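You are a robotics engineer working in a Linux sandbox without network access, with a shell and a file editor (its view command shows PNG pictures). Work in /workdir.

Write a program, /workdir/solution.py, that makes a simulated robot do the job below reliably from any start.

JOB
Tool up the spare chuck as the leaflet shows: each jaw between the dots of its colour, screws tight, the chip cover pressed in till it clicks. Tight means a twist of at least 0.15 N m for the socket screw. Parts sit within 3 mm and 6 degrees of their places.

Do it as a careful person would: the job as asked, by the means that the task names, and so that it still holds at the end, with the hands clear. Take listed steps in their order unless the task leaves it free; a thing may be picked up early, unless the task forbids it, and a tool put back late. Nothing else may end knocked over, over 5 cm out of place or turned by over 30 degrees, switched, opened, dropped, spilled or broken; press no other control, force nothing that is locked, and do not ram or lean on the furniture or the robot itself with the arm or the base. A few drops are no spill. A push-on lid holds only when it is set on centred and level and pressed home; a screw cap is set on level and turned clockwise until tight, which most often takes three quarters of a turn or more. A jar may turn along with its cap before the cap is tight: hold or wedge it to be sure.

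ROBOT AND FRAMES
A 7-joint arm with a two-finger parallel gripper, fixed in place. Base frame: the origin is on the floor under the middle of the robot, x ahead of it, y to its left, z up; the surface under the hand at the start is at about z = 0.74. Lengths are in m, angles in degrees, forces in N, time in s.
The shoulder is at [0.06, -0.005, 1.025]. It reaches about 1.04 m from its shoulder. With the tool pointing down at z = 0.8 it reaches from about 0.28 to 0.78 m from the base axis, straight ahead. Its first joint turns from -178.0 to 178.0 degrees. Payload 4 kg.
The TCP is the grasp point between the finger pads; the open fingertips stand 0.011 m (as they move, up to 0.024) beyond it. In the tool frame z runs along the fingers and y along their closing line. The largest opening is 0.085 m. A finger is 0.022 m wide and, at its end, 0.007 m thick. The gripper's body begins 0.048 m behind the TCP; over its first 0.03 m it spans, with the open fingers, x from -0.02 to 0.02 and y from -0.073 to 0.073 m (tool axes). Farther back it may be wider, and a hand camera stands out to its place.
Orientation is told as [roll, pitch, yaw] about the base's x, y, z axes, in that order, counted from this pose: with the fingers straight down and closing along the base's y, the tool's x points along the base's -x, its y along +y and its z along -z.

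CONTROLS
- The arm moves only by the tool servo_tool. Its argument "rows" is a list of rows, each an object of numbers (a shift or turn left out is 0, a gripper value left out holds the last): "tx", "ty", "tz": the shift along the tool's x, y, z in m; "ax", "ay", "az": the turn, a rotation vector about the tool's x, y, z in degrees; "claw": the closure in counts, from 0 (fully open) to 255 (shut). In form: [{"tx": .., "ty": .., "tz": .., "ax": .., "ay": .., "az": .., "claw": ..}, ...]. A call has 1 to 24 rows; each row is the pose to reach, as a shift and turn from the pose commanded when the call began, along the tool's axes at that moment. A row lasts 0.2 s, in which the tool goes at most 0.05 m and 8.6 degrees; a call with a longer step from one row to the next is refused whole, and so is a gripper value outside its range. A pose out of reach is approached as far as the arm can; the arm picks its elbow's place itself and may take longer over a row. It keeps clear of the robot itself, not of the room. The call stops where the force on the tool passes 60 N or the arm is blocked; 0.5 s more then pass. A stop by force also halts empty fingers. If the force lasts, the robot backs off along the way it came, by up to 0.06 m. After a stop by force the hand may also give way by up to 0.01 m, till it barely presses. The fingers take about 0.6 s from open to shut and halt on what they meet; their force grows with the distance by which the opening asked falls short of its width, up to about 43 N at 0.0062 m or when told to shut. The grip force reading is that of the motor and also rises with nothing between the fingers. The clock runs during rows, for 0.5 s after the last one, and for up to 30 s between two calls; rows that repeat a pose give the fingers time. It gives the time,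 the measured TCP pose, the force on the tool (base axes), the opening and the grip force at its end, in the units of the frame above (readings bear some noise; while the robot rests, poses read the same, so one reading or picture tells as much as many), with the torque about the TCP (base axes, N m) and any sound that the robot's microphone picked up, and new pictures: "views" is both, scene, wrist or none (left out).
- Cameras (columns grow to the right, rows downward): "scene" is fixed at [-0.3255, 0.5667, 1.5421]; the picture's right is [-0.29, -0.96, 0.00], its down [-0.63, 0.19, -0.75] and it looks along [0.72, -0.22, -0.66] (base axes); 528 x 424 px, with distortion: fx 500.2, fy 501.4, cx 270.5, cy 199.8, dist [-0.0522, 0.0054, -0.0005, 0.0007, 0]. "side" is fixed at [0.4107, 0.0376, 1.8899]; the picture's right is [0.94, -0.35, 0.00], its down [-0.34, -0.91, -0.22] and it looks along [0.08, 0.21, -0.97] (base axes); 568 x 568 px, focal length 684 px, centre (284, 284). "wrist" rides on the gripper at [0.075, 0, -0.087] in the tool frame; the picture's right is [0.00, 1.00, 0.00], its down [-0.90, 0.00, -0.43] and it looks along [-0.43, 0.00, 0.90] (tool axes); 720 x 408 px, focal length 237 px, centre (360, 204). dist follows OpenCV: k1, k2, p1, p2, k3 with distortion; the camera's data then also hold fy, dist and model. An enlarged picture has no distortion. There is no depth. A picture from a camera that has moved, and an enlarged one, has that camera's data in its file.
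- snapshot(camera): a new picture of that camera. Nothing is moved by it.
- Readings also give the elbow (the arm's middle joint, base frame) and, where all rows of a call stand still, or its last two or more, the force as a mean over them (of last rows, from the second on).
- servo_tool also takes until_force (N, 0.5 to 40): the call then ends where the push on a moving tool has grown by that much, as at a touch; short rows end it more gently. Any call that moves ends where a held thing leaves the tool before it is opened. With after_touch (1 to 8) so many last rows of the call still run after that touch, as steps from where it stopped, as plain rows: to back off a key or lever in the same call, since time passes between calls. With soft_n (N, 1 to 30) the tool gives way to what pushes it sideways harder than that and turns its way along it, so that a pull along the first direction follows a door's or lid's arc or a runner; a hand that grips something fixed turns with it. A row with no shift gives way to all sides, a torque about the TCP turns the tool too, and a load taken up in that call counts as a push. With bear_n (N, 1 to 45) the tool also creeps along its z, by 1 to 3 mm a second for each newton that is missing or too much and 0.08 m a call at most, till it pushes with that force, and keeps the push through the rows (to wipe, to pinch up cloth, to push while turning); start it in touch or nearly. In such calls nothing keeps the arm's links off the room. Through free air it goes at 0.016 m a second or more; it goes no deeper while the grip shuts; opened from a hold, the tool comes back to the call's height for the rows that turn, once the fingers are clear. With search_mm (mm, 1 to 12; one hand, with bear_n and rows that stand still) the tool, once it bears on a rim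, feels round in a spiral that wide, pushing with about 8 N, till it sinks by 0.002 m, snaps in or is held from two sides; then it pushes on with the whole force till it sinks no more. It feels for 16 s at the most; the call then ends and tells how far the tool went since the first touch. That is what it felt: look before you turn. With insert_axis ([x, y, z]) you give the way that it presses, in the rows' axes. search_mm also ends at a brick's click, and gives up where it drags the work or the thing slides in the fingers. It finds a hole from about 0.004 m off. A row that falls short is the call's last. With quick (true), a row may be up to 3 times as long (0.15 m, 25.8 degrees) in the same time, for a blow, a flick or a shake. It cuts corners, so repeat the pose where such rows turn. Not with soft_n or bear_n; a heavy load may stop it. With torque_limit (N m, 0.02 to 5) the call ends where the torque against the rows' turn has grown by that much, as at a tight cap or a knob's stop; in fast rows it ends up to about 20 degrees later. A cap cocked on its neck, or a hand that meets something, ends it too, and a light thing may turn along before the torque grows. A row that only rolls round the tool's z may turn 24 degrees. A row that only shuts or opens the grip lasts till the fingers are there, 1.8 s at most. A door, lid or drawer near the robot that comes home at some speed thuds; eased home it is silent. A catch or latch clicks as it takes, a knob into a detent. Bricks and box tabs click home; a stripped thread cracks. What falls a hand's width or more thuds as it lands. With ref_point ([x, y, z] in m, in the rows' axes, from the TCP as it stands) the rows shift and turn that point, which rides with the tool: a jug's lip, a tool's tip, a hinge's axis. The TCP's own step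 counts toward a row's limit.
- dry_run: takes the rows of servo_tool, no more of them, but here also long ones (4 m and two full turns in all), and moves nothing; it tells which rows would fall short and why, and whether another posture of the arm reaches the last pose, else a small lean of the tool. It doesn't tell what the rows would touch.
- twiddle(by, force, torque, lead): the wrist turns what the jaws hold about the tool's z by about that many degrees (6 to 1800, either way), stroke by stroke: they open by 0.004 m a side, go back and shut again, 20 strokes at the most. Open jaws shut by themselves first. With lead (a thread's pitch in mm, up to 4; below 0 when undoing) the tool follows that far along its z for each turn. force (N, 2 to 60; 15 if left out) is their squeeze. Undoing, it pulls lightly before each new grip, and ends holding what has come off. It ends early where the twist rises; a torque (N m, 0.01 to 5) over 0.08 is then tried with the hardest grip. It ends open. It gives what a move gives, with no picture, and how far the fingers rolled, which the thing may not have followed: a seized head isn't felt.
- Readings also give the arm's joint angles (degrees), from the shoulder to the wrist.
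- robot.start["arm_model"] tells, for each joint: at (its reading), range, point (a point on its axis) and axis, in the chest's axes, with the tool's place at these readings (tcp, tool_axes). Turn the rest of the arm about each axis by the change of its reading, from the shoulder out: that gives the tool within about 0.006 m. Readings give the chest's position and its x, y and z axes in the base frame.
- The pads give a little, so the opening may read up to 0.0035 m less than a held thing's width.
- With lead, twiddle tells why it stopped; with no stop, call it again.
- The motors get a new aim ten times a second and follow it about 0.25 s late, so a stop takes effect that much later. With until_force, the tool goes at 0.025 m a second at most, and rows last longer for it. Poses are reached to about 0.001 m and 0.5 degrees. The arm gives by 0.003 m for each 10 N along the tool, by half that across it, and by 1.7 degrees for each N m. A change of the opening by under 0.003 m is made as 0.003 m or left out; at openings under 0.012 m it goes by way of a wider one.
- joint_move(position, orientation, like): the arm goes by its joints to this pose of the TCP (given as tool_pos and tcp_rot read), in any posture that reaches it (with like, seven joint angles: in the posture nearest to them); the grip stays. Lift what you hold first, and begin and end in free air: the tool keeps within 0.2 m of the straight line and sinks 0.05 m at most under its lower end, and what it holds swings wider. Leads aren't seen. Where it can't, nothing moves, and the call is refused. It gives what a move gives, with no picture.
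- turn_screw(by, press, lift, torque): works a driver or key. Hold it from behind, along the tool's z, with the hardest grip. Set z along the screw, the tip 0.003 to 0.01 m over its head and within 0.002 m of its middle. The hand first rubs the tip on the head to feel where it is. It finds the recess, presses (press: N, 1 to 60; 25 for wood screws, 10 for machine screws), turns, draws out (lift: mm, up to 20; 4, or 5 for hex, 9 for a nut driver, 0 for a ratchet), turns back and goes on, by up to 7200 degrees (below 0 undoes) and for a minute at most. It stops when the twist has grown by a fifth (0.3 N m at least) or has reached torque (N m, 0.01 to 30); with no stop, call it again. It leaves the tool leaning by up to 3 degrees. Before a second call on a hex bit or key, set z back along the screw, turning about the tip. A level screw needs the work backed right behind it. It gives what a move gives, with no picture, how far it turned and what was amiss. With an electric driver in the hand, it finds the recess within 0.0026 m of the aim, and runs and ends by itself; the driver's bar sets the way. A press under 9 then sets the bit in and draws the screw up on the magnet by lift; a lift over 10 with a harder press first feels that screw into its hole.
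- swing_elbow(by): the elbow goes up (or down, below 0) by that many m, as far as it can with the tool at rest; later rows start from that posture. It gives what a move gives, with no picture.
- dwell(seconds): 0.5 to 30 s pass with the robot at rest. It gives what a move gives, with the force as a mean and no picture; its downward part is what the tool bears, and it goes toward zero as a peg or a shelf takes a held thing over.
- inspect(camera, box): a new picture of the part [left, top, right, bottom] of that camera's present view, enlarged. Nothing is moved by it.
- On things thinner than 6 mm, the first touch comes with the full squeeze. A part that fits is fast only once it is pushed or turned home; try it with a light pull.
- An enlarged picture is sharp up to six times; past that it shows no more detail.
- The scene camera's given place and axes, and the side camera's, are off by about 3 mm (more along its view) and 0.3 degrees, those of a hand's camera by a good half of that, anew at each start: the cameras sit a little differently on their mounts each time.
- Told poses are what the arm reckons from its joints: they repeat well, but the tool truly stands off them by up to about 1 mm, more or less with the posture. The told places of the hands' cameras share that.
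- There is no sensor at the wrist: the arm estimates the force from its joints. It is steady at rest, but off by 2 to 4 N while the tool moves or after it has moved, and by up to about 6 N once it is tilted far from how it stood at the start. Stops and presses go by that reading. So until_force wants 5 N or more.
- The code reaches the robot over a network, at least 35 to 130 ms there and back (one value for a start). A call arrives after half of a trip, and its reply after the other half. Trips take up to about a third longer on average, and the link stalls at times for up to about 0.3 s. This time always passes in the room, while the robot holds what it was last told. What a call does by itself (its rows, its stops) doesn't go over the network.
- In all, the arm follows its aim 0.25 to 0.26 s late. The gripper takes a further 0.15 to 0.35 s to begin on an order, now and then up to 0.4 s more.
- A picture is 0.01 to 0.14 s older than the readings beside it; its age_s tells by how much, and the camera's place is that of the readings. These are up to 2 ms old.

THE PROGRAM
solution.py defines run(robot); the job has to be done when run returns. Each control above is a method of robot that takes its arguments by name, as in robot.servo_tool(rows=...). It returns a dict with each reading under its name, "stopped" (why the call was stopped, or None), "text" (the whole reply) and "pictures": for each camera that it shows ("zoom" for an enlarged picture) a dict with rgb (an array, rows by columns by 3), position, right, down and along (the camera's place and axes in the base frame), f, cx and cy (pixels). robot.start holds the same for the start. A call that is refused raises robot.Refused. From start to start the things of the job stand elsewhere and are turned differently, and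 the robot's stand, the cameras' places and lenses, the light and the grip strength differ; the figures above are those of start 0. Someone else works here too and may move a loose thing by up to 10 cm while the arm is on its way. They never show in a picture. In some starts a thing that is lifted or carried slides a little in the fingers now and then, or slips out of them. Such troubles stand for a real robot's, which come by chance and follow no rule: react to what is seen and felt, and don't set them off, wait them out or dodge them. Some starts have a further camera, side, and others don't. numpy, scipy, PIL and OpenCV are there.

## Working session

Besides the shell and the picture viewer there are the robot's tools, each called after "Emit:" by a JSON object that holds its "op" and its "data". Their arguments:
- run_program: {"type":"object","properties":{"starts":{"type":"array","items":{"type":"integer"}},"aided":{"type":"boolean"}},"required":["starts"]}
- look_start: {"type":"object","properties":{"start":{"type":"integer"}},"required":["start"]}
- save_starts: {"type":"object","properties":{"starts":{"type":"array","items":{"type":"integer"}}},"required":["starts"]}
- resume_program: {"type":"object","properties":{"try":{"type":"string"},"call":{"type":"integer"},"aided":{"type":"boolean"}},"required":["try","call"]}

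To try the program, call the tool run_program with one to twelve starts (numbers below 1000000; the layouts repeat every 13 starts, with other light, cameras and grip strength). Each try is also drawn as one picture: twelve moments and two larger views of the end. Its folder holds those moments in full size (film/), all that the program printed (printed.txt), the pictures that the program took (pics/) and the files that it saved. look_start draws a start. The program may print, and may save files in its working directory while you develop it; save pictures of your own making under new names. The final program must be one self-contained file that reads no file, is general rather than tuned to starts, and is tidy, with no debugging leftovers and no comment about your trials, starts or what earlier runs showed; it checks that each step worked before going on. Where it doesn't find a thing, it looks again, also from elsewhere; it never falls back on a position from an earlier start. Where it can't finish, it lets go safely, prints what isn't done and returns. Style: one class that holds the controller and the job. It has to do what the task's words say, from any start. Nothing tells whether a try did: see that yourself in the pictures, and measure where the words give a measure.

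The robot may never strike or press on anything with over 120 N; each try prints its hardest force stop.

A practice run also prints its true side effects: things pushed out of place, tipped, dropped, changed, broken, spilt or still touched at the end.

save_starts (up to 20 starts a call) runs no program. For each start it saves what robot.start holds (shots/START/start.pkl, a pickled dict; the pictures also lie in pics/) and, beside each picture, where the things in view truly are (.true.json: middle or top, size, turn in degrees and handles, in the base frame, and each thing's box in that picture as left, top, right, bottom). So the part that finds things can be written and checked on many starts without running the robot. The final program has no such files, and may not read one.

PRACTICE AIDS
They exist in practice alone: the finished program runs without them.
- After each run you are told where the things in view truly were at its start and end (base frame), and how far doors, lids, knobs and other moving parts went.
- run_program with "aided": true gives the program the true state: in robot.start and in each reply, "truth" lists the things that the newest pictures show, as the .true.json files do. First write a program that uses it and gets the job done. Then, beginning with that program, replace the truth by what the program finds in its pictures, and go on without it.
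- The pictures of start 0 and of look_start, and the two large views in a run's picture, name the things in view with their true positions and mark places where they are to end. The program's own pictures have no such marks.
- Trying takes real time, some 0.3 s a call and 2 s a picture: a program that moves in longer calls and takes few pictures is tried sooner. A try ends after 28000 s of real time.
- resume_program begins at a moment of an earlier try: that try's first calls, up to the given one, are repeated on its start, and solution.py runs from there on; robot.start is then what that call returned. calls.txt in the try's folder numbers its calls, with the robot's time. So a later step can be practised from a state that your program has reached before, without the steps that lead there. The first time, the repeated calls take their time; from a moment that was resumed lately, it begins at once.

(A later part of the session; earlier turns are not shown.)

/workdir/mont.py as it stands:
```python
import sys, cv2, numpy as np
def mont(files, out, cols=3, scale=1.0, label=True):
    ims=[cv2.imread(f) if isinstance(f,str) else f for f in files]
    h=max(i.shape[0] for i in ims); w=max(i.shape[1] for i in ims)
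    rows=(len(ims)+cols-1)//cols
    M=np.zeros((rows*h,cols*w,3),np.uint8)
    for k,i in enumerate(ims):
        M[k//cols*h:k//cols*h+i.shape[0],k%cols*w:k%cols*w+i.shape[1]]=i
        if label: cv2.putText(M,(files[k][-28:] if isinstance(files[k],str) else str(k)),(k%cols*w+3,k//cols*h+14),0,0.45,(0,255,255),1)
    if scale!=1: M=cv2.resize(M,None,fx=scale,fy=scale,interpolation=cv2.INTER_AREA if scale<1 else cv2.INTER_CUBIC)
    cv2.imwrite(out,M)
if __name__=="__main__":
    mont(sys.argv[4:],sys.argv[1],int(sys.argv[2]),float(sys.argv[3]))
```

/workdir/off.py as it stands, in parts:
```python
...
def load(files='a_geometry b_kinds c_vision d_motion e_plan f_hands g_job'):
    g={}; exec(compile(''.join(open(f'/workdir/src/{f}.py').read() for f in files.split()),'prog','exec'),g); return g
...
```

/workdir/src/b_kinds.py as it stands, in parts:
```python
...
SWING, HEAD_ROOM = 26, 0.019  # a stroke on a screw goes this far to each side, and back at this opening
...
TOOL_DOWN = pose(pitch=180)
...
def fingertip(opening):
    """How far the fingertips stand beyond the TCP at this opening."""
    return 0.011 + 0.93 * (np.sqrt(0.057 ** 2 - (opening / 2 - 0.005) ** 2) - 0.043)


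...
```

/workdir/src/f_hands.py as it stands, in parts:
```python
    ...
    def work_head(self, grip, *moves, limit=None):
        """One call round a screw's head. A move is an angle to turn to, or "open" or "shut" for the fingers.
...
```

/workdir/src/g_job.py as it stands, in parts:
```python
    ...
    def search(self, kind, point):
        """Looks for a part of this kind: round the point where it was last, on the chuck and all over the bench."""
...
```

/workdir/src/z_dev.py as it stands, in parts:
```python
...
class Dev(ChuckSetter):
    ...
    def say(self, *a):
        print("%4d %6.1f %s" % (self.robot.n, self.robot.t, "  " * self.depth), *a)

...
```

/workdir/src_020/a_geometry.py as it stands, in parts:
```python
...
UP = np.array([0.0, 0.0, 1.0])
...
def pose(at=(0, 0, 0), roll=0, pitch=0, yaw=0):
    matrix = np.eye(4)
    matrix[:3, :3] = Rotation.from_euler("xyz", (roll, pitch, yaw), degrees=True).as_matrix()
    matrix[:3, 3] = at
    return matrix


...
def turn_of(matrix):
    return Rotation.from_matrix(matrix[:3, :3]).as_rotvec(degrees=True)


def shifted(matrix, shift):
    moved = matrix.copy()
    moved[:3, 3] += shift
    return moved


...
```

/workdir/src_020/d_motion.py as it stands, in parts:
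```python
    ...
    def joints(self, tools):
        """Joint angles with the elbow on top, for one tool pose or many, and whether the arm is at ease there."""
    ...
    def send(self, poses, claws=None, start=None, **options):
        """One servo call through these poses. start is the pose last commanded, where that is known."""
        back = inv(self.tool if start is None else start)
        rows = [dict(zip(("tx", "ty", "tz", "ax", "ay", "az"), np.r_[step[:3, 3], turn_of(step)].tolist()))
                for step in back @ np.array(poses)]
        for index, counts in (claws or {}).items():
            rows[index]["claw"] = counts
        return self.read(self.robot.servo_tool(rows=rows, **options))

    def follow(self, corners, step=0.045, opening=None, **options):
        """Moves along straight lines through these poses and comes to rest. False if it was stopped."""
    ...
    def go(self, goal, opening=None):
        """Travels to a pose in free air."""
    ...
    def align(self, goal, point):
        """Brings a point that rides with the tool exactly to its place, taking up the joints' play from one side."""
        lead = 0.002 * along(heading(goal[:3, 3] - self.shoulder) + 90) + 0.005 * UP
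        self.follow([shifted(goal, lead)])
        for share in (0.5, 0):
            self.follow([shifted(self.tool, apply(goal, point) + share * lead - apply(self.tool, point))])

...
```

```bash
cd /workdir && tail -n 40 runs/022_start211/trace.txt | sed -e "s/servo_tool //; s/'//g; s/  */ /g" | cut -c1-190; grep -c . runs/022_start211/trace.txt
```

```text
660 {rows: 1, quick: True} t 727.6 [0.5642 0.4133 0.8661] [ 0.1 1.3 -161.9] F [21.1, 6.4, 1.2] Tz 0.02 op 0.0 g 16.0 q [ 19 71 -74 50 67 90 -49]
661 inspect {camera: wrist, box: [300, 200, 420, 268]} t None [] [] F None Tz 0 op None g None q []
662 {rows: 5, quick: True} t 730.7 [0.5517 0.4171 0.8647] [ 0.3 0.3 -109.1] F [5.3, 1.7, -0.2] Tz 0.05 op 0.012 g 25.9 q [ 19 73 -80 51 71 93 1]
663 {rows: 1, quick: True} t 731.5 [0.5527 0.417 0.8648] [ 0.1 0.5 -113. ] F [5.8, 1.5, -0.7] Tz 0.15 op 0.0123 g 25.8 q [ 19 73 -80 51 71 92 -2]
664 {rows: 1, quick: True} t 732.2 [0.5535 0.4172 0.8648] [ 0.3 0.4 -116.9] F [5.4, 2.2, -0.2] Tz 0.07 op 0.0123 g 26.1 q [ 19 73 -79 51 70 92 -6]
665 {rows: 1, quick: True} t 733.1 [0.5558 0.4185 0.8656] [ 0.3 0.8 -121.2] F [12.4, 8.7, 1.1] Tz -0.11 op 0.0097 g 26.3 q [ 19 73 -80 51 71 92 -10]
666 {rows: 1, quick: True} t 733.9 [0.5569 0.4186 0.8657] [ 0.4 1.1 -125.2] F [12.2, 6.7, -1.7] Tz -0.05 op 0.0087 g 25.7 q [ 19 73 -79 51 71 92 -14]
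667 {rows: 1, quick: True} t 734.7 [0.5578 0.4181 0.8657] [ 0.3 0.9 -129. ] F [12.2, 6.5, 0.3] Tz -0.07 op 0.0084 g 25.6 q [ 19 73 -79 50 70 92 -18]
668 {rows: 1, quick: True} t 735.4 [0.5586 0.418 0.8657] [ 0.2 1. -133.2] F [14.1, 10.7, -0.8] Tz -0.08 op 0.008 g 25.4 q [ 19 72 -78 50 70 91 -22]
669 {rows: 1, quick: True} t 736.2 [0.5595 0.4176 0.8657] [ 0.3 1.1 -137.1] F [16.8, 10.1, -0.5] Tz 0.01 op 0.0076 g 26.2 q [ 19 72 -77 51 69 91 -25]
670 {rows: 1, quick: True} t 737.0 [0.5627 0.4162 0.8663] [ 0.2 1.3 -141.4] F [18.4, 9.7, -2.1] Tz -0.09 op 0.0 g 16.3 q [ 19 73 -78 50 70 91 -29]
671 {rows: 1, quick: True} t 737.7 [0.5629 0.4157 0.8664] [ 0.2 1.6 -145.3] F [19.5, 8.1, -0.3] Tz -0.03 op 0.0 g 15.7 q [ 19 72 -78 51 70 91 -34]
672 {rows: 1, quick: True} t 738.5 [0.5634 0.4151 0.8666] [ 0.1 1.7 -149.8] F [21.4, 9.4, 0.3] Tz 0.06 op 0.0 g 16.6 q [ 19 72 -77 51 69 90 -38]
673 {rows: 1, quick: True} t 739.2 [0.5639 0.4144 0.8665] [ 0.1 1.5 -153.5] F [20.5, 7.2, -0.2] Tz -0.01 op 0.0 g 16.7 q [ 19 72 -76 51 68 90 -41]
674 {rows: 1, quick: True} t 740.0 [0.5641 0.4138 0.8663] [ -0.1 1.7 -157.7] F [20.7, 7.8, -0.9] Tz 0.0 op 0.0 g 15.9 q [ 19 71 -76 51 68 90 -46]
675 {rows: 1, quick: True} t 740.8 [0.5644 0.4132 0.8664] [ 0.1 1.5 -161.8] F [18.1, 5.8, 0.4] Tz -0.02 op 0.0 g 15.9 q [ 19 71 -75 51 67 90 -49]
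676 {rows: 5, quick: True} t 744.0 [0.5519 0.4166 0.8647] [ 0.2 0.2 -109.1] F [2.9, -0.2, 0.7] Tz 0.1 op 0.0123 g 25.9 q [ 19 74 -81 51 72 93 1]
677 {rows: 1, quick: True} t 744.8 [0.5526 0.4167 0.8646] [ 0.3 0.2 -112.8] F [4.1, 0.3, -1.0] Tz 0.11 op 0.0123 g 26.0 q [ 19 74 -81 51 72 93 -2]
678 {rows: 1, quick: True} t 745.6 [0.5531 0.4166 0.865 ] [ 0.2 0.4 -116.8] F [5.5, 0.8, -0.9] Tz 0.08 op 0.0123 g 25.7 q [ 19 73 -80 51 71 93 -6]
679 {rows: 1, quick: True} t 746.3 [0.554 0.4167 0.8649] [ 0.2 0.5 -120.9] F [7.0, 1.5, -1.8] Tz 0.04 op 0.0123 g 25.6 q [ 19 73 -80 51 71 92 -10]
680 {rows: 1, quick: True} t 747.1 [0.557 0.4187 0.8656] [ 0.3 1. -125.4] F [11.3, 7.8, 0.0] Tz -0.02 op 0.0084 g 26.0 q [ 19 73 -79 51 70 92 -14]
681 {rows: 1, quick: True} t 747.8 [0.5578 0.4185 0.8657] [ 0.3 1.4 -129.2] F [13.6, 8.4, -1.0] Tz 0.0 op 0.008 g 25.6 q [ 19 73 -80 51 71 92 -18]
682 {rows: 1, quick: True} t 748.6 [0.5586 0.4182 0.8656] [ 0.2 1.1 -133.4] F [15.1, 8.5, -1.1] Tz 0.05 op 0.0076 g 25.7 q [ 19 73 -79 51 71 92 -22]
683 {rows: 1, quick: True} t 749.5 [0.5621 0.4172 0.866 ] [ 0.3 1.2 -137.5] F [19.9, 8.2, 0.3] Tz -0.1 op 0.0 g 16.2 q [ 19 73 -78 50 70 92 -26]
684 {rows: 1, quick: True} t 750.4 [0.5619 0.4171 0.8663] [ 0.5 1.5 -141.3] F [18.9, 9.6, -0.3] Tz -0.09 op 0.0 g 15.8 q [ 19 72 -78 51 70 91 -30]
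685 {rows: 1, quick: True} t 751.2 [0.5626 0.4164 0.8663] [ 0.2 1.6 -145.5] F [18.4, 8.5, -1.3] Tz -0.04 op 0.0 g 16.0 q [ 19 72 -77 51 69 91 -34]
686 {rows: 1, quick: True} t 751.9 [0.5631 0.4159 0.8663] [ 0.1 1.3 -149.4] F [19.3, 7.9, -1.3] Tz -0.04 op 0.0 g 16.0 q [ 19 72 -78 50 70 91 -37]
687 {rows: 1, quick: True} t 752.7 [0.5633 0.4151 0.8664] [ 0. 1.5 -153.5] F [20.5, 8.6, -1.8] Tz 0.01 op 0.0 g 16.2 q [ 19 72 -77 51 69 91 -42]
688 {rows: 1, quick: True} t 753.4 [0.5637 0.4146 0.8664] [ -0.2 1.6 -157.7] F [21.5, 6.0, 1.3] Tz -0.03 op 0.0 g 15.9 q [ 19 72 -77 51 69 90 -46]
689 {rows: 1, quick: True} t 754.2 [0.5642 0.414 0.8663] [ -0.1 1.5 -161.7] F [18.5, 7.0, -1.8] Tz -0.09 op 0.0 g 16.3 q [ 19 72 -76 51 68 90 -49]
690 inspect {camera: wrist, box: [300, 200, 420, 268]} t None [] [] F None Tz 0 op None g None q []
691 {rows: 5, quick: True} t 757.9 [0.5519 0.4168 0.8645] [ 0.1 0. -109. ] F [4.6, -0.2, -0.1] Tz -0.01 op 0.012 g 26.0 q [ 19 74 -81 51 72 94 2]
692 {rows: 1, quick: True} t 758.7 [0.5528 0.4173 0.8647] [ 0.3 0. -113. ] F [5.1, -0.6, -0.4] Tz 0.0 op 0.0123 g 25.8 q [ 19 74 -81 51 72 93 -2]
693 {rows: 1, quick: True} t 759.4 [0.5534 0.417 0.8647] [ 0.3 0.4 -116.8] F [6.0, 1.5, -0.5] Tz 0.08 op 0.0123 g 25.9 q [ 19 74 -82 51 73 94 -6]
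694 {rows: 1, quick: True} t 760.2 [0.556 0.4191 0.8657] [ 0.4 0.9 -121.2] F [11.3, 6.7, -0.7] Tz -0.07 op 0.0091 g 25.7 q [ 19 74 -81 51 72 93 -11]
695 {rows: 1, quick: True} t 761.0 [0.557 0.4188 0.8656] [ 0.2 0.9 -125.1] F [12.2, 7.6, 0.8] Tz -0.1 op 0.0084 g 26.0 q [ 19 74 -81 50 72 93 -14]
696 {rows: 1, quick: True} t 761.7 [0.558 0.4184 0.8656] [ 0.1 1.1 -129.2] F [13.5, 7.1, -1.7] Tz 0.01 op 0.008 g 25.8 q [ 19 73 -80 51 71 92 -18]
697 {rows: 1, quick: True} t 762.5 [0.5589 0.4182 0.8655] [ 0.2 0.9 -133.3] F [14.7, 6.0, -0.9] Tz -0.01 op 0.0076 g 25.6 q [ 19 73 -79 50 71 92 -22]
698 {rows: 1, quick: True} t 763.2 [0.5599 0.4177 0.8655] [ 0.3 1.1 -137.4] F [21.9, 9.6, -0.9] Tz 0.0 op 0.0055 g 19.8 q [ 19 73 -79 50 70 92 -26]
699 {rows: 1, quick: True} t 764.4 [0.5608 0.4188 0.8668] [ 0.2 1.7 -141.4] F [2.2, 0.5, 0.1] Tz -0.14 op 0.0 g 20.5 STOP stopped in row 1: the held thing left the tool; the commanded pose i
507
```

```bash
cd /workdir && cat > tq.py <<'EOF'
import sys,re,numpy as np
np.set_printoptions(precision=2,suppress=True,linewidth=200)
L=[l for l in open(f'/workdir/runs/{sys.argv[1]}/trace.txt') if 'quick' in l]
S=[];cur=None
for l in L:
    rows=int(re.search(r"'rows': (\d+)",l).group(1)); op=float(re.search(r' op ([\d.]+)',l).group(1)); tz=float(re.search(r' Tz ([-\d.]+)',l).group(1))
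    if rows>3: cur=[]; S.append(cur)
    if cur is not None: cur.append((op,tz))
for k,s in enumerate(S):
    s=np.array(s)
    if len(s)>5: print(k,' '.join('%d'%round(x*1e4-100) for x in s[:,0]),'|',' '.join('%3d'%round(x*100) for x in s[:,1]),'| mean %.2f'%s[1:,1].mean())
EOF
python3 tq.py 022_start211
```

```text
18 27 27 27 27 27 27 27 27 27 27 27 27 27 27 |  -9 -11 -13 -13  -8  -7 -14 -19 -16 -16 -12 -16 -13 -10 | mean -0.13
19 27 27 27 27 27 27 27 27 27 27 27 27 27 27 |  -4  -5 -13 -14 -11  -7 -12 -13 -11 -16  -7  -7 -11 -10 | mean -0.11
20 31 31 31 31 31 31 31 31 31 31 31 31 31 31 |  -8 -15  -8 -11  -9  -4 -18 -11  -9 -10  -9 -17 -11 -18 | mean -0.12
21 31 31 31 31 31 31 27 27 27 27 27 27 27 27 |  -9  -8   3  -3  -3  -3   0   0  -2  -3  -7  -1   0  -4 | mean -0.02
22 27 27 27 27 27 27 27 27 27 27 27 27 27 27 | -11  -3  -5  -7 -11  -5  -4  -6  -8 -10 -12  -6  -2   0 | mean -0.06
23 27 27 27 27 27 27 27 27 27 27 27 27 27 27 | -12  -9 -11  -8  -2  -4   1  -5  -7   1  -1  -5  -5 -11 | mean -0.05
24 31 31 31 31 31 31 31 31 31 31 31 31 31 31 |  -3  -9  -5  -4 -11  -5  -5   0   1  -1  -6  -1  -8  -7 | mean -0.05
25 31 31 31 31 31 31 31 31 31 31 31 31 31 31 |   1   6  -2  -5  -3  -4  -1 -11 -15  -6  -9 -10  -4 -11 | mean -0.06
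26 27 27 27 27 27 27 27 27 27 27 27 27 27 27 | -17 -20 -11 -10  -3  -3 -13 -14 -13 -14 -17 -21 -21 -28 | mean -0.14
27 27 27 27 27 27 27 27 27 27 27 27 27 27 27 | -10 -10  -5  -4 -10  -9  -3  -2  -5  -5  -6   2  -3 -13 | mean -0.06
32 16 16 16 16 16 16 16 16 16 16 12 12 12 12 |  -8  -2   6  -1  -2   2  -4  -6  -4  -5  -7  -6  -8 -12 | mean -0.04
33 16 16 16 16 16 16 16 16 12 12 12 12 12 12 |   5   3   4   3  -1  -3  -3  -5   1   0  -1   1   3   1 | mean 0.00
34 16 16 16 16 16 16 16 16 16 12 12 12 12 12 | -11 -16 -17  -8 -12  -7  -6  -5   0  -7 -19 -15 -15 -15 | mean -0.11
35 16 16 16 16 12 12 12 16 16 16 16 16 20 23 |  -6  -8  -8   1  -6  -3  -2  11  15  19  20  18  18  18 | mean 0.07
36 27 31 31 31 31 31 27 27 23 20 16 16 20 23 |  10   9   5   3   1  -2  -3  -5  -6  -6  -4   8  10   9 | mean 0.01
37 27 27 31 31 31 31 27 27 23 20 16 16 20 23 |  -2   3   1  -3   3  -7  -8  -4  -5 -14 -13   5  12   6 | mean -0.02
38 27 27 31 31 31 31 27 27 23 20 16 16 20 20 |   6   6   3  -1 -13  -5 -13  -7  -6  -7  -8   8  19  14 | mean -0.01
39 27 27 31 31 31 31 27 27 23 20 16 12 16 20 |  -4   5  -6  -4   1   1  -5  -2  -7  -5  -5  -2   2  -1 | mean -0.02
40 27 27 31 31 31 31 27 27 23 23 20 16 16 20 |   0   8  16   9  10  12  -3   4  -5 -18 -16   1  10  11 | mean 0.03
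41 27 27 31 31 31 31 27 27 23 23 20 16 16 20 |  -1   8   1   0   0   3   0 -10  -8 -15 -14  -3  14  19 | mean -0.00
42 27 27 27 31 31 31 31 27 27 23 20 16 16 20 |   6  21  26  19  11  10   8   1  -4 -11  -3  -4  10  10 | mean 0.07
43 27 27 27 31 31 31 31 27 27 23 20 16 16 20 |   0  17  20  14   2  -5  -8  -9  -8 -14 -18  -6   3   9 | mean -0.00
44 23 27 27 31 31 31 31 27 27 23 20 16 16 20 |   2   9  10   3   7   0  -7 -10 -10  -4 -14   0   3   8 | mean -0.00
45 23 27 27 27 27 -3 -9 -13 -13 -100 -100 -100 -100 -100 | -12  -7   3  -3   3  -7  -8   0  11  -3  -2  -1  -1  -7 | mean -0.02
46 23 27 27 27 27 -9 -13 -13 -16 -100 -100 -100 -100 -100 |   2   4  10   5  -1   0   1   7   6   3  -7   3   3  -9 | mean 0.02
47 23 23 27 27 4 -3 -9 -13 -16 -100 -100 -100 -100 -100 |  16  15   6   9   0  10  11   7   7  -6 -12  -7  -7  -1 | mean 0.02
48 23 23 27 27 4 -3 -9 -13 -13 -100 -100 -100 -100 -100 |  -5   3   1   2  -7  -5  10   7  14  -2  -3  -1  -9  -8 | mean 0.00
49 23 23 23 23 -3 -13 -16 -16 -20 -100 -100 -100 -100 -100 |   8  10  12   9  -4   1   1  -4  -1  -3  -6  -5 -12 -13 | mean -0.01
50 20 23 23 -3 -13 -16 -20 -24 -100 -100 -100 -100 -100 -100 |   5  15   9  -3   0  -1   2   2  -4  -1   1  -5  -4   2 | mean 0.01
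51 20 23 23 -3 -13 -16 -20 -24 -100 -100 -100 -100 -100 -100 |   5  15   7 -11  -5  -7  -8   1  -9  -3   6  -1   0  -2 | mean -0.01
52 23 23 23 23 -16 -20 -24 -100 -100 -100 -100 -100 -100 -100 |  10  11   8   4  -2   0   5 -10  -9  -4  -4   1  -3  -9 | mean -0.01
53 20 23 23 -9 -16 -20 -24 -45 -100 |  -1   0   8  -7 -10   1  -1   0 -14 | mean -0.03
```

```bash
cd /workdir && grep "'rows': 5, 'quick'" runs/022_start211/trace.txt | sed -e "s/servo_tool //; s/'//g; s/  */ /g" | cut -c1-170 | awk 'NR%5==1'; ls runs; ls runs/00[1-4]*/ | head -60
```

```text
201 {rows: 5, quick: True} t 279.4 [0.5502 0.4112 0.8653] [ -0.3 0. -109.2] F [0.4, 0.2, -0.1] Tz -0.18 op 0.0127 g 25.6 q [40 54 2 54 -2 72 32]
213 {rows: 5, quick: True} t 297.3 [0.5501 0.4111 0.8655] [ 0.1 -0.2 -109.3] F [-1.9, -1.4, -0.2] Tz -0.04 op 0.0131 g 26.3 q [40 54 1 54 -1 72 31]
223 {rows: 5, quick: True} t 315.2 [0.5506 0.412 0.8661] [ -0.2 0.3 -109.3] F [1.3, 0.9, 1.4] Tz -0.27 op 0.0127 g 25.5 q [40 54 1 54 -1 72 32]
233 {rows: 5, quick: True} t 333.1 [0.5501 0.4113 0.8651] [ 0. 0.1 -109.3] F [0.9, 0.7, -1.4] Tz -0.08 op 0.0127 g 25.3 q [40 54 1 54 -1 72 31]
279 {rows: 5, quick: True} t 377.6 [0.5505 0.4118 0.8646] [ 0. 0.1 -109.2] F [1.6, 0.8, -2.2] Tz -0.09 op 0.0131 g 25.5 q [ 20 66 -62 52 54 84 6]
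349 {rows: 5, quick: True} t 440.2 [0.5506 0.4127 0.8649] [ 0. 0.2 -109.3] F [1.4, 1.1, -0.6] Tz -0.17 op 0.0127 g 26.1 q [ 19 70 -71 52 62 88 3]
384 {rows: 5, quick: True} t 477.3 [0.5513 0.4136 0.8657] [ 0.1 0.1 -109.2] F [2.9, 1.5, 1.8] Tz -0.03 op 0.0116 g 25.8 q [ 22 64 -55 52 48 82 8]
444 {rows: 5, quick: True} t 532.9 [0.5513 0.4138 0.865 ] [ 0. -0.1 -109.2] F [1.6, -1.1, 0.9] Tz 0.1 op 0.0127 g 25.5 q [ 21 67 -63 51 55 85 6]
517 {rows: 5, quick: True} t 597.6 [0.5513 0.4146 0.8651] [ 0.3 0.1 -109. ] F [2.8, -1.0, 0.2] Tz -0.01 op 0.0127 g 25.8 q [ 20 69 -70 52 62 88 4]
589 {rows: 5, quick: True} t 663.4 [0.5517 0.4154 0.8645] [ 0.3 0.1 -108.9] F [3.9, -0.1, 0.5] Tz 0.02 op 0.0123 g 26.1 q [ 19 72 -76 51 68 91 2]
662 {rows: 5, quick: True} t 730.7 [0.5517 0.4171 0.8647] [ 0.3 0.3 -109.1] F [5.3, 1.7, -0.2] Tz 0.05 op 0.012 g 25.9 q [ 19 73 -80 51 71 93 1]
002_start0
003_start0
005_start0
006_start0
007_start101
007_start102
007_start103
007_start104
007_start105
007_start106
007_start107
007_start108
007_start109
007_start110
007_start111
007_start112
008_start0
009_start0
010_start0
011_start0
012_start0
013_start0
013_start1
013_start10
013_start11
013_start12
013_start2
013_start3
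013_start4
013_start5
013_start6
013_start7
013_start8
014_start1
015_start1
016_start1
017_start0
017_start10
017_start11
017_start12
017_start2
017_start3
017_start4
017_start5
017_start6
017_start7
017_start8
017_start9
018_start4
019_start4
020_start200
020_start201
020_start202
020_start203
020_start204
020_start205
020_start206
020_start207
020_start208
020_start209
020_start210
020_start211
021_start203
022_start211
runs/002_start0/:
calls.txt
film
film.png
pics
printed.txt
solution.py

runs/003_start0/:
calls.txt
film
film.png
log.pkl
pics
printed.txt
solution.py
```

View /workdir/start0/pics/000_scene.png

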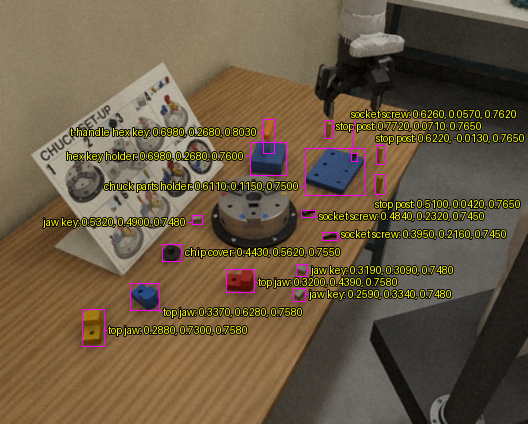

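```bash
cd /workdir && ls runs/002_start0/pics runs/003_start0/pics | head -50; cat runs/002_start0/solution.py | head -40; ls runs/008_start0 runs/009_start0 runs/010_start0 runs/011_start0 runs/012_start0; grep -l turn_screw runs/*/calls.txt
```

```text
runs/002_start0/pics:
000_scene.json
000_scene.png
000_side.json
000_side.png
000_wrist.json
000_wrist.png
001_zoom.json
001_zoom.png
002_zoom.json
002_zoom.png
003_zoom.json
003_zoom.png
004_zoom.json
004_zoom.png
005_zoom.json
005_zoom.png
006_zoom.json
006_zoom.png

runs/003_start0/pics:
000_scene.json
000_scene.png
000_side.json
000_side.png
000_wrist.json
000_wrist.png
002_zoom.json
002_zoom.png
004_zoom.json
004_zoom.png
007_zoom.json
007_zoom.png
009_zoom.json
009_zoom.png
010_wrist.json
010_wrist.png
011_zoom.json
011_zoom.png
017_zoom.json
017_zoom.png
021_zoom.json
021_zoom.png
026_zoom.json
026_zoom.png
031_zoom.json
031_zoom.png
035_zoom.json
035_zoom.png
039_zoom.json
import numpy as np
def run(robot):
    print(robot.start.keys())
    for t in robot.start.get('truth',[]): print(t)
    r=robot.inspect(camera='side',box=[165,0,305,140])
    print(r['text'])
    r=robot.inspect(camera='side',box=[300,0,440,140])
    r=robot.inspect(camera='side',box=[260,70,400,210])
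    r=robot.inspect(camera='scene',box=[30,60,230,280])
    r=robot.inspect(camera='scene',box=[205,160,305,260])
    r=robot.inspect(camera='wrist',box=[400,130,540,250])
    print({k:(v if k!='rgb' else v.shape) for k,v in r['pictures']['zoom'].items()})
runs/008_start0:
calls.txt
film
film.png
out.txt
pics
printed.txt
solution.py

runs/009_start0:
calls.txt
film
film.png
out.txt
pics
printed.txt
solution.py

runs/010_start0:
calls.txt
film
film.png
log.pkl
out.txt
pics
printed.txt
solution.py

runs/011_start0:
calls.txt
film
film.png
log.pkl
out.txt
pics
printed.txt
solution.py

runs/012_start0:
calls.txt
film
film.png
out.txt
ov
pics
printed.txt
solution.py
states.pkl
trace.txt
views.pkl
runs/011_start0/calls.txt
```

```bash
cd /workdir && ls runs/003_start0/pics/*.png; python3 mont.py /tmp/m.png 3 0.7 $(ls runs/003_start0/pics/0{0[2-9],1}*zoom.png | head -6); cat runs/011_start0/out.txt | cut -c1-420 | head -70
```

```text
runs/003_start0/pics/000_scene.png
runs/003_start0/pics/000_side.png
runs/003_start0/pics/000_wrist.png
runs/003_start0/pics/002_zoom.png
runs/003_start0/pics/004_zoom.png
runs/003_start0/pics/007_zoom.png
runs/003_start0/pics/009_zoom.png
runs/003_start0/pics/010_wrist.png
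runs/003_start0/pics/011_zoom.png
runs/003_start0/pics/017_zoom.png
runs/003_start0/pics/021_zoom.png
runs/003_start0/pics/026_zoom.png
runs/003_start0/pics/031_zoom.png
runs/003_start0/pics/035_zoom.png
runs/003_start0/pics/039_zoom.png
runs/003_start0/pics/044_zoom.png
runs/003_start0/pics/049_zoom.png
runs/003_start0/pics/054_zoom.png
runs/003_start0/pics/058_zoom.png
runs/003_start0/pics/063_zoom.png
runs/003_start0/pics/068_zoom.png
runs/003_start0/pics/073_zoom.png
runs/003_start0/pics/077_zoom.png
runs/003_start0/pics/082_zoom.png
runs/003_start0/pics/086_zoom.png
['stopped', 'text', 'time', 'tool_pos', 'tcp_rot', 'wrist_force', 'ft_torque', 'opening', 'grip_force', 'joint angles', 'elbow', "joints allow a turn about the tool's z of", 'chest position', 'chest axes', 'truth', 'pictures', 'arm_model']
down t 286.6 [0.5488, 0.408, 0.8636] [0.1, -0.1, -123.1] F [1.9, 0.2, 0.7] T [-0.01, 0.13, 0.2] o 0.0196 0.0 None
[([0.54, 0.398, 0.838], 45.0, 0), ([0.549, 0.407, 0.829], -171.0, 0)]
tw t 299.4 [0.5489, 0.4078, 0.8649] [0.2, 0.2, -143.7] F [1.6, 1.2, 0.0] T [-0.11, 0.37, -0.01] o 0.0203 0.1 the twist at the wrist rose to the torque asked for
   | ['mean force: [1.42, 1.02, 0.01]', 'fingers rolled: 9.0', 'strokes: 2', 'stopped: the twist at the wrist rose to the torque asked for']
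[([0.54, 0.398, 0.838], 45.0, 0), ([0.549, 0.407, 0.829], -171.0, 0)]
tw t 314.9 [0.5485, 0.4091, 0.8643] [-0.2, 0.3, -160.0] F [1.6, 2.7, -1.7] T [0.1, 0.05, 0.15] o 0.0203 0.2 None
   | ['mean force: [1.79, 2.22, -1.95]', 'fingers rolled: 25.0', 'strokes: 2']
[([0.54, 0.398, 0.838], 45.0, 0), ([0.549, 0.407, 0.829], -172.0, 0)]
tw t 322.0 [0.5479, 0.4063, 0.8643] [0.3, -0.3, -147.8] F [1.8, 1.0, 1.3] T [0.05, 0.08, 0.03] o 0.0196 0.0 None
   | ['mean force: [1.08, 1.86, 1.2]', 'fingers rolled: 25.0', 'strokes: 1']
[([0.54, 0.398, 0.838], 45.0, 0), ([0.549, 0.407, 0.829], -173.0, 0)]
[([0.54, 0.398, 0.838], 45.0, 0), ([0.549, 0.407, 0.829], -173.0, 0)]
at key t 335.9 [0.6984, 0.2684, 0.8622] [0.2, 0.1, -25.7] F [2.1, 0.8, 2.1] T [-0.06, 0.35, 0.04] o 0.0395 0.1 None
grip t 337.0 [0.6981, 0.2676, 0.8601] [0.1, 0.0, -25.8] F [2.0, 0.4, -0.4] T [0.12, 0.24, 0.09] o 0.0178 42.8 None
up t 339.2 [0.6972, 0.267, 0.9715] [0.3, -0.2, -25.7] F [0.4, -1.0, -0.5] T [0.15, 0.23, 0.07] o 0.0178 42.9 None
[{'name': 't-handle hex key', 'centre': [0.697, 0.268, 0.914], 'size': [0.076, 0.018, 0.114], 'yaw': -26.0, 'tilt': 1, 'foot_top_z': [0.857, 0.971]}]
[-0.0002  0.001  -0.0575]
over t 343.5 [0.5483, 0.4081, 0.9656] [-0.2, -0.1, -60.0] F [2.2, 0.5, 0.3] T [0.11, 0.15, 0.08] o 0.0178 42.8 None
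[([0.54, 0.398, 0.838], 45.0, 0), ([0.549, 0.407, 0.829], -173.0, 0)]
ts0.15 t 406.5 [0.5473, 0.4126, 0.9603] [-0.1, -1.3, -139.2] F [0.5, 0.2, -0.1] T [-0.04, 0.08, 0.12] o 0.0178 42.8 the bit has found no recess
   | ['mean force: [1.14, 0.1, 3.68]', 'turned: 0.0', 'stopped: the bit has found no recess']
[([0.54, 0.398, 0.838], 45.0, 0), ([0.549, 0.407, 0.829], -173.0, 0)]
ts0.3 t 421.9 [0.5484, 0.4083, 0.9553] [0.3, -0.8, -121.5] F [0.6, 0.2, 1.2] T [0.02, 0.08, 0.17] o 0.0178 41.9 the twist has grown
   | ['turned: 5.0', 'stopped: the twist has grown']
[([0.54, 0.398, 0.838], 45.0, 0), ([0.549, 0.407, 0.829], -139.0, 0)]
ts0.6 t 487.0 [0.5485, 0.4131, 0.9603] [-0.3, -1.5, -132.0] F [1.3, 0.2, 1.5] T [-0.04, 0.11, 0.01] o 0.0178 43.1 the bit has found no recess
   | ['mean force: [1.28, 0.32, 3.59]', 'turned: 0.0', 'stopped: the bit has found no recess']
[([0.54, 0.398, 0.838], 45.0, 0), ([0.549, 0.407, 0.829], -143.0, 0)]
ts1.5 t 552.5 [0.5478, 0.413, 0.9604] [0.0, -1.3, -150.4] F [2.0, 0.9, -0.3] T [-0.02, 0.39, 0.05] o 0.0178 42.3 the bit has found no recess
   | ['mean force: [1.5, 0.42, 3.7]', 'turned: 0.0', 'stopped: the bit has found no recess']
[([0.54, 0.398, 0.838], 45.0, 0), ([0.549, 0.407, 0.829], -144.0, 0)]
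```

View /tmp/m.png

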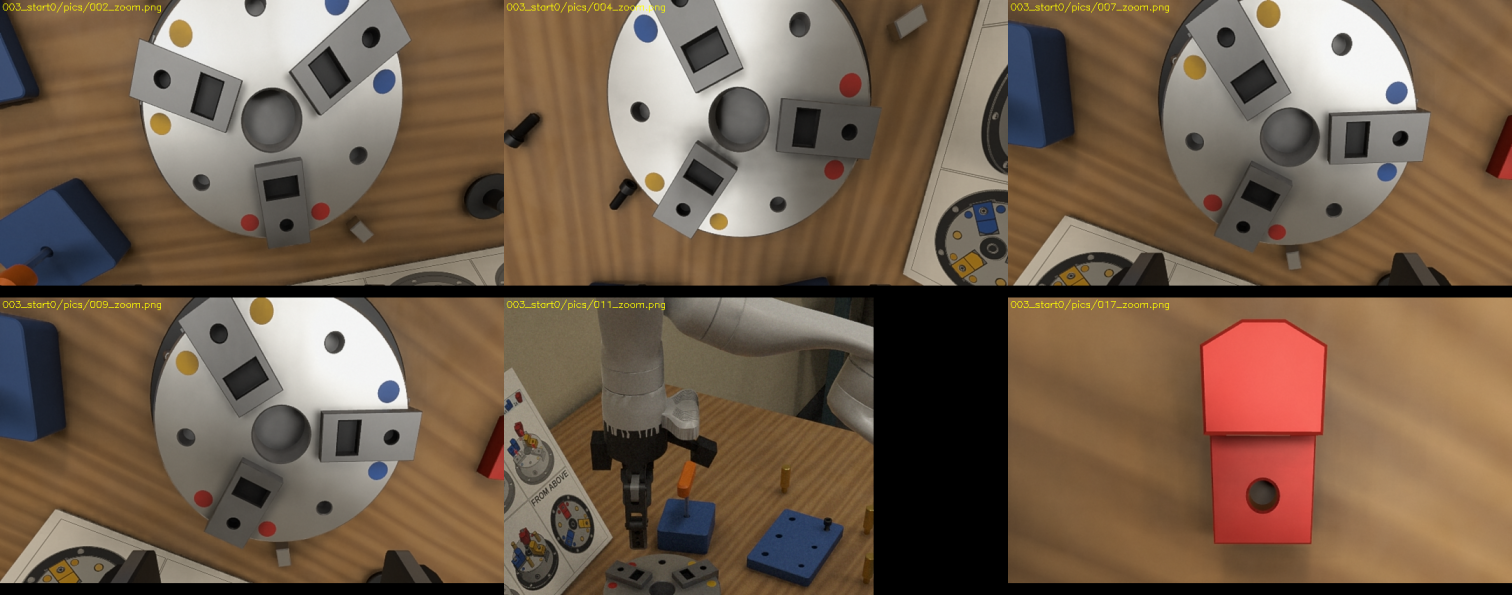

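```bash
cd /workdir && python3 mont.py /tmp/m.png 2 1.0 runs/002_start0/pics/001_zoom.png runs/002_start0/pics/004_zoom.png; python3 -c "
import cv2
print(cv2.imread('/tmp/m.png').shape)"
```

```text
(568, 1136, 3)
```

View /tmp/m.png

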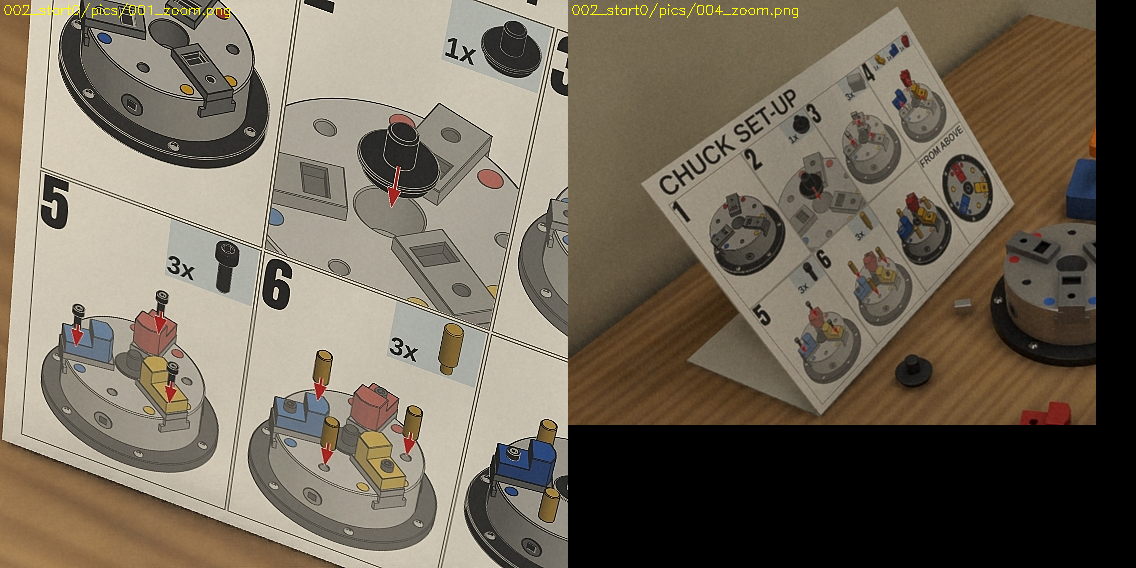

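```bash
cd /workdir && cat > c3.py <<'EOF'
screw = next(s for s in job.steps if not s.done)
screw.placed = True
axis = screw.station @ pose((0.066, 0, 0.0293 + fingertip(0.013)))
hands = [pose((0.0045, 0, 0), yaw=yaw) @ TOOL_DOWN for yaw in (0, 180)]
hand = min([(abs(job.joints(axis @ h)[0][0, 6]), i) for i, h in enumerate(hands)])[1]
hand = hands[hand]
job.go(shifted(axis @ hand, 0.03 * UP), HEAD_ROOM + 0.002)
job.align(shifted(axis @ hand, 0.016 * UP), inv(hand)[:3, 3])
job.follow([shifted(job.tool, UP * (axis - job.tool)[2, 3])], 0.004, until_force=12)
grip = Record(axis=axis, hand=hand, angle=0, last=axis @ hand)
def yaw():
    job.robot.inspect(camera="wrist", box=[300, 200, 420, 268])
    return [(t["yaw"], t["centre"][2]) for t in job.robot.truth if "screw" in t["name"] and norm(np.array(t["centre"][:2]) - axis[:2, 3]) < 0.01]
def test(n, limit, count):
    res = []
    for k in range(count):
        job.work_head(grip, "open", SWING, "shut")
        poses = [grip.axis @ pose(yaw=a) @ hand for a in np.linspace(SWING, -SWING, n + 1)[1:]]
        r = job.send(poses, None, grip.last, torque_limit=limit, **({"quick": True} if n < 7 else {}))
        grip.last, grip.angle = poses[-1], -SWING
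        if r["stopped"]:
            grip.last, grip.angle = job.tool, turn_of(inv(grip.axis) @ job.tool @ inv(hand))[2]
        res.append("%d" % grip.angle if r["stopped"] else "-")
    job.work_head(grip, "open", 0)
    grip.last = job.tool
    job.work_head(grip, 0)
    job.say("TEST", n, limit, " ".join(res), yaw(), job.reply["joint angles"][2])
for n, limit in ((7, 0.2), (7, 0.25), (3, 0.2), (3, 0.25)):
    test(n, limit, 7)
for k in range(4):
    job.work_head(grip, *["open", SWING, "shut", -SWING] * 3)
    job.say("TEST run", yaw())
for dz in (0, 0.0015):
    grip.axis = shifted(axis, dz * UP)
    job.say("TEST dz", dz)
    for n, limit in product((7, 3), (0.2, 0.25, 0.3, 0.4)):
        test(n, limit, 5)
EOF
python3 build.py dev codefile=c3.py state=runs/020_start211:192
```

```text
1671 lines
```

Emit:
{"op": "resume_program", "data": {"try": "020_start211", "call": 192, "aided": true}}

```text
start 211: the program ran to its end; ended at 801 s after 289 calls; force stops 0; side effects: none; picture: runs/023_start211/film.png
truly, at the start (base frame, m): jaw key middle [0.506, 0.49, 0.748], turned 124.0 degrees; top jaw middle [0.282, 0.429, 0.758], turned 65.0 degrees; stop post middle [0.687, -0.012, 0.765], turned 11.0 degrees; jaw key middle [0.334, 0.458, 0.748], turned 116.0 degrees; top jaw middle [0.27, 0.502, 0.758], turned 39.0 degrees; stop post middle [0.578, 0.046, 0.765], turned -7.0 degrees; jaw key middle [0.323, 0.307, 0.748], turned -28.0 degrees; top jaw middle [0.199, 0.543, 0.758], turned -102.0 degrees; stop post middle [0.595, -0.033, 0.765], turned 122.0 degrees; socket screw middle [0.449, 0.189, 0.745], turned 82.0 degrees; socket screw middle [0.607, 0.112, 0.762], turned -51.0 degrees; socket screw middle [0.64, 0.071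, 0.762], turned -51.0 degrees; chip cover middle [0.436, 0.528, 0.755], turned -46.0 degrees; chuck parts holder middle [0.63, 0.131, 0.75], turned -51.0 degrees; t-handle hex key middle [0.73, 0.323, 0.803], turned -43.0 degrees
truly, at the end (base frame, m): top jaw middle [0.54, 0.398, 0.838], turned 45.0 degrees; stop post middle [0.687, -0.012, 0.765], turned 11.0 degrees; top jaw middle [0.451, 0.374, 0.838], turned 165.0 degrees; stop post middle [0.578, 0.046, 0.765], turned -7.0 degrees; top jaw middle [0.516, 0.309, 0.838], turned -75.0 degrees; stop post middle [0.595, -0.033, 0.765], turned 122.0 degrees; socket screw middle [0.449, 0.189, 0.745], turned 82.0 degrees; socket screw middle [0.549, 0.407, 0.829], turned 168.0 degrees; socket screw middle [0.64, 0.071, 0.762], turned -51.0 degrees; chip cover middle [0.502, 0.361, 0.817], turned -61.0 degrees; t-handle hex key middle [0.73, 0.323, 0.803], turned -43.0 degrees; hex key holder middle [0.73, 0.323, 0.76], turned -43.0 degrees; leaflet middle [0.613, 0.646, 0.873], turned -62.0 degrees; chuck parts holder middle [0.63, 0.131, 0.75], turned -51.0 degrees
END 481 801.2
```

```bash
cd /workdir; grep TEST runs/023_start211/out.txt
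```

```text
 214  307.1  TEST 7 0.2 - - - - - - - [(-69.0, 0.835)] -64.3
 231  343.8  TEST 7 0.25 - - - - -20 - - [(-68.0, 0.834)] -78.8
 248  371.3  TEST 3 0.2 -18 - - - - - - [(-62.0, 0.832)] -31.9
 265  398.6  TEST 3 0.25 - - - - - - - [(-71.0, 0.831)] -6.1
 267  406.0  TEST run [(109.0, 0.83)]
 269  413.8  TEST run [(-71.0, 0.83)]
 271  421.7  TEST run [(179.0, 0.829)]
 273  429.9  TEST run [(179.0, 0.829)]
 273  429.9  TEST dz 0
 286  454.6  TEST 7 0.2 - - - -22 - [(177.0, 0.829)] -63.9
 299  479.4  TEST 7 0.25 - - - - - [(175.0, 0.829)] -75.2
 312  506.2  TEST 7 0.3 - - - - - [(174.0, 0.829)] -86.3
 325  532.2  TEST 7 0.4 - - - -25 - [(172.0, 0.829)] -92.8
 338  554.1  TEST 3 0.2 -26 - - - -24 [(172.0, 0.829)] -27.3
 351  574.5  TEST 3 0.25 - - - - - [(171.0, 0.829)] -0.6
 364  594.4  TEST 3 0.3 - - - - - [(171.0, 0.829)] 13.2
 377  614.0  TEST 3 0.4 - - - - - [(171.0, 0.829)] 19.3
 377  614.0  TEST dz 0.0015
 390  639.2  TEST 7 0.2 -25 - - - - [(170.0, 0.829)] -66.4
 403  664.9  TEST 7 0.25 - - - - - [(170.0, 0.829)] -76.4
 416  690.3  TEST 7 0.3 - - - - - [(169.0, 0.829)] -88.6
 429  714.8  TEST 7 0.4 - - - - - [(169.0, 0.829)] -91.7
 442  738.4  TEST 3 0.2 - - - - - [(169.0, 0.829)] -32.9
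 455  758.4  TEST 3 0.25 - - - - - [(169.0, 0.829)] -6.9
 468  780.7  TEST 3 0.3 - - - - - [(168.0, 0.829)] 7.0
 481  801.2  TEST 3 0.4 - - - - - [(168.0, 0.829)] 18.5
```

```bash
cd /workdir && cat > c4.py <<'EOF'
screw = next(s for s in job.steps if not s.done)
screw.placed = True
axis = screw.station @ pose((0.066, 0, 0.0293 + fingertip(0.013)))
hands = [pose((0.0045, 0, 0), yaw=yaw) @ TOOL_DOWN for yaw in (0, 180)]
hand = min([(abs(job.joints(axis @ h)[0][0, 6]), i) for i, h in enumerate(hands)])[1]
hand = hands[hand]
job.go(shifted(axis @ hand, 0.03 * UP), HEAD_ROOM + 0.002)
job.align(shifted(axis @ hand, 0.016 * UP), inv(hand)[:3, 3])
job.follow([shifted(job.tool, UP * (axis - job.tool)[2, 3])], 0.004, until_force=12)
grip = Record(axis=axis, hand=hand, angle=0, last=axis @ hand)
def yaw():
    job.robot.inspect(camera="wrist", box=[300, 200, 420, 268])
    return ([t["yaw"] for t in job.robot.truth if "screw" in t["name"] and norm(np.array(t["centre"][:2]) - axis[:2, 3]) < 0.01] + [np.nan])[0]
for k in range(14):
    job.work_head(grip, *["open", SWING, "shut", -SWING] * 3)
job.say("TEST run", yaw())
log = []
for cycle in range(12):
    job.work_head(grip, "open", -10)
    grip.last = job.tool
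    job.work_head(grip, -10, "shut", 26)
    rows = []
    for angle in np.arange(24, -29, -4):
        r = job.work_head(grip, angle)
        rows.append((angle, r["opening"], r["ft_torque"][2], yaw() if angle < 5 and angle % 8 == 4 or angle == 24 else np.nan))
    log.append(rows)
    job.say("TEST", " ".join("%d" % (r[2] * 100) for r in rows), "|", " ".join("%d" % (r[1] * 1e4 - 99.5) for r in rows), "|", [r[3] for r in rows if r[3] == r[3]])
    job.work_head(grip, *["open", SWING, "shut", -SWING] * 2)
    job.say("TEST after", yaw())
job.work_head(grip, "open", 0)
import pickle
pickle.dump(log, open("log.pkl", "wb"))
EOF
python3 build.py dev codefile=c4.py state=runs/020_start211:192
```

```text
1671 lines
```

Emit:
{"op": "resume_program", "data": {"try": "020_start211", "call": 192, "aided": true}}

```text
start 211: the program ran to its end; ended at 628 s after 309 calls; force stops 0; side effects: none; picture: runs/024_start211/film.png
truly, at the start (base frame, m): jaw key middle [0.506, 0.49, 0.748], turned 124.0 degrees; top jaw middle [0.282, 0.429, 0.758], turned 65.0 degrees; stop post middle [0.687, -0.012, 0.765], turned 11.0 degrees; jaw key middle [0.334, 0.458, 0.748], turned 116.0 degrees; top jaw middle [0.27, 0.502, 0.758], turned 39.0 degrees; stop post middle [0.578, 0.046, 0.765], turned -7.0 degrees; jaw key middle [0.323, 0.307, 0.748], turned -28.0 degrees; top jaw middle [0.199, 0.543, 0.758], turned -102.0 degrees; stop post middle [0.595, -0.033, 0.765], turned 122.0 degrees; socket screw middle [0.449, 0.189, 0.745], turned 82.0 degrees; socket screw middle [0.607, 0.112, 0.762], turned -51.0 degrees; socket screw middle [0.64, 0.071, 0.762], turned -51.0 degrees; chip cover middle [0.436, 0.528, 0.755], turned -46.0 degrees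; chuck parts holder middle [0.63, 0.131, 0.75], turned -51.0 degrees; t-handle hex key middle [0.73, 0.323, 0.803], turned -43.0 degrees
truly, at the end (base frame, m): top jaw middle [0.54, 0.398, 0.838], turned 44.0 degrees; stop post middle [0.687, -0.012, 0.765], turned 11.0 degrees; top jaw middle [0.451, 0.374, 0.838], turned 165.0 degrees; stop post middle [0.578, 0.046, 0.765], turned -7.0 degrees; top jaw middle [0.516, 0.309, 0.838], turned -75.0 degrees; stop post middle [0.595, -0.033, 0.765], turned 122.0 degrees; socket screw middle [0.449, 0.189, 0.745], turned 82.0 degrees; socket screw middle [0.549, 0.407, 0.829], turned 178.0 degrees; socket screw middle [0.64, 0.071, 0.762], turned -51.0 degrees; chip cover middle [0.502, 0.361, 0.817], turned -61.0 degrees; t-handle hex key middle [0.73, 0.323, 0.803], turned -43.0 degrees; hex key holder middle [0.73, 0.323, 0.76], turned -43.0 degrees; leaflet middle [0.613, 0.646, 0.873], turned -62.0 degrees; chuck parts holder middle [0.63, 0.131, 0.75], turned -51.0 degrees
END 501 627.8
```

```bash
cd /workdir; grep TEST runs/024_start211/out.txt; python3 -c "
import pickle,numpy as np
np.set_printoptions(precision=3,suppress=True,linewidth=200)
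L=np.array(pickle.load(open('/workdir/runs/024_start211/log.pkl','rb')))
print(L[0,:,0]); print(L[:,:,2].mean(0)); print(L[:,:,2].std(0)); print(L[:,:,1].mean(0)*1000)"
```

```text
 212  382.9  TEST run 179.0
 234  396.8  TEST -7 -11 -13 -15 -9 -16 -10 -6 -4 4 -3 6 -1 -9 | 16 16 16 16 16 16 16 16 16 16 16 20 20 23 | [-143.0, -162.0, -168.0, -174.0, 180.0, 179.0]
 236  402.4  TEST after 178.0
 258  416.6  TEST -7 1 -5 -8 -2 0 -1 6 0 5 11 8 0 7 | 16 16 16 16 16 16 16 16 16 16 16 20 20 23 | [-143.0, -162.0, -169.0, -175.0, 180.0, 179.0]
 260  422.1  TEST after 178.0
 282  436.3  TEST -3 2 4 6 3 0 10 8 13 12 5 12 10 10 | 16 16 16 16 16 16 12 16 16 16 16 20 20 23 | [-142.0, -161.0, -168.0, -174.0, 180.0, 179.0]
 284  442.4  TEST after 178.0
 306  456.4  TEST -3 -7 -9 -19 -15 -22 -17 -6 0 3 9 14 17 12 | 16 16 16 16 16 16 16 16 16 16 16 20 20 23 | [-143.0, -162.0, -168.0, -175.0, 180.0, 179.0]
 308  462.5  TEST after 178.0
 330  476.6  TEST 3 5 2 0 0 -5 -10 -7 1 -1 0 13 4 4 | 16 16 16 16 16 16 16 16 16 16 16 20 20 23 | [-143.0, -162.0, -169.0, -175.0, 180.0, 179.0]
 332  482.5  TEST after 178.0
 354  496.6  TEST -13 -10 -8 -6 -6 -5 -2 2 5 19 16 19 21 16 | 16 16 16 16 16 16 16 12 16 16 16 20 20 23 | [-143.0, -162.0, -168.0, -175.0, 180.0, 179.0]
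 356  503.1  TEST after 178.0
 378  517.4  TEST -12 -11 -5 -14 -3 -10 -6 -5 -3 -2 0 9 1 3 | 16 16 16 16 16 16 12 12 16 16 16 20 20 23 | [-142.0, -162.0, -168.0, -175.0, -180.0, 179.0]
 380  524.3  TEST after 178.0
 402  539.4  TEST -11 -8 -8 -4 -3 1 -3 -2 8 14 18 27 15 16 | 16 16 16 16 16 16 16 12 16 16 16 20 20 23 | [-143.0, -162.0, -168.0, -175.0, 180.0, 179.0]
 404  545.3  TEST after 178.0
 426  559.7  TEST -7 -3 1 0 -4 -9 -4 -4 -4 5 9 14 17 20 | 16 16 16 16 16 16 12 16 16 16 16 20 23 23 | [-143.0, -162.0, -168.0, -174.0, -180.0, 179.0]
 428  565.6  TEST after 178.0
 450  579.8  TEST -15 -10 -12 -19 -14 -17 -12 -4 6 6 5 14 9 5 | 16 16 16 16 16 16 16 16 16 16 16 20 20 23 | [-143.0, -162.0, -169.0, -175.0, 180.0, 179.0]
 452  585.7  TEST after 178.0
 474  599.9  TEST -9 -4 -10 -8 -14 0 6 1 1 0 -2 5 -1 4 | 16 16 16 16 16 16 12 16 16 16 16 20 23 23 | [-143.0, -162.0, -168.0, -174.0, -180.0, 179.0]
 476  605.6  TEST after 178.0
 498  620.1  TEST -8 -3 -6 -8 -13 -7 -7 1 1 3 5 14 13 14 | 16 16 16 16 16 16 16 16 16 16 16 20 20 23 | [-143.0, -162.0, -168.0, -175.0, 180.0, 179.0]
 500  626.0  TEST after 178.0
[ 24.  20.  16.  12.   8.   4.   0.  -4.  -8. -12. -16. -20. -24. -28.]
[-0.077 -0.049 -0.057 -0.079 -0.067 -0.075 -0.047 -0.013  0.02   0.057  0.061  0.129  0.088  0.085]
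[0.048 0.052 0.053 0.075 0.059 0.073 0.072 0.047 0.049 0.061 0.065 0.057 0.076 0.075]
[11.6   11.6   11.6   11.6   11.6   11.6   11.467 11.5   11.6   11.6   11.6   12.    12.05  12.3  ]
```

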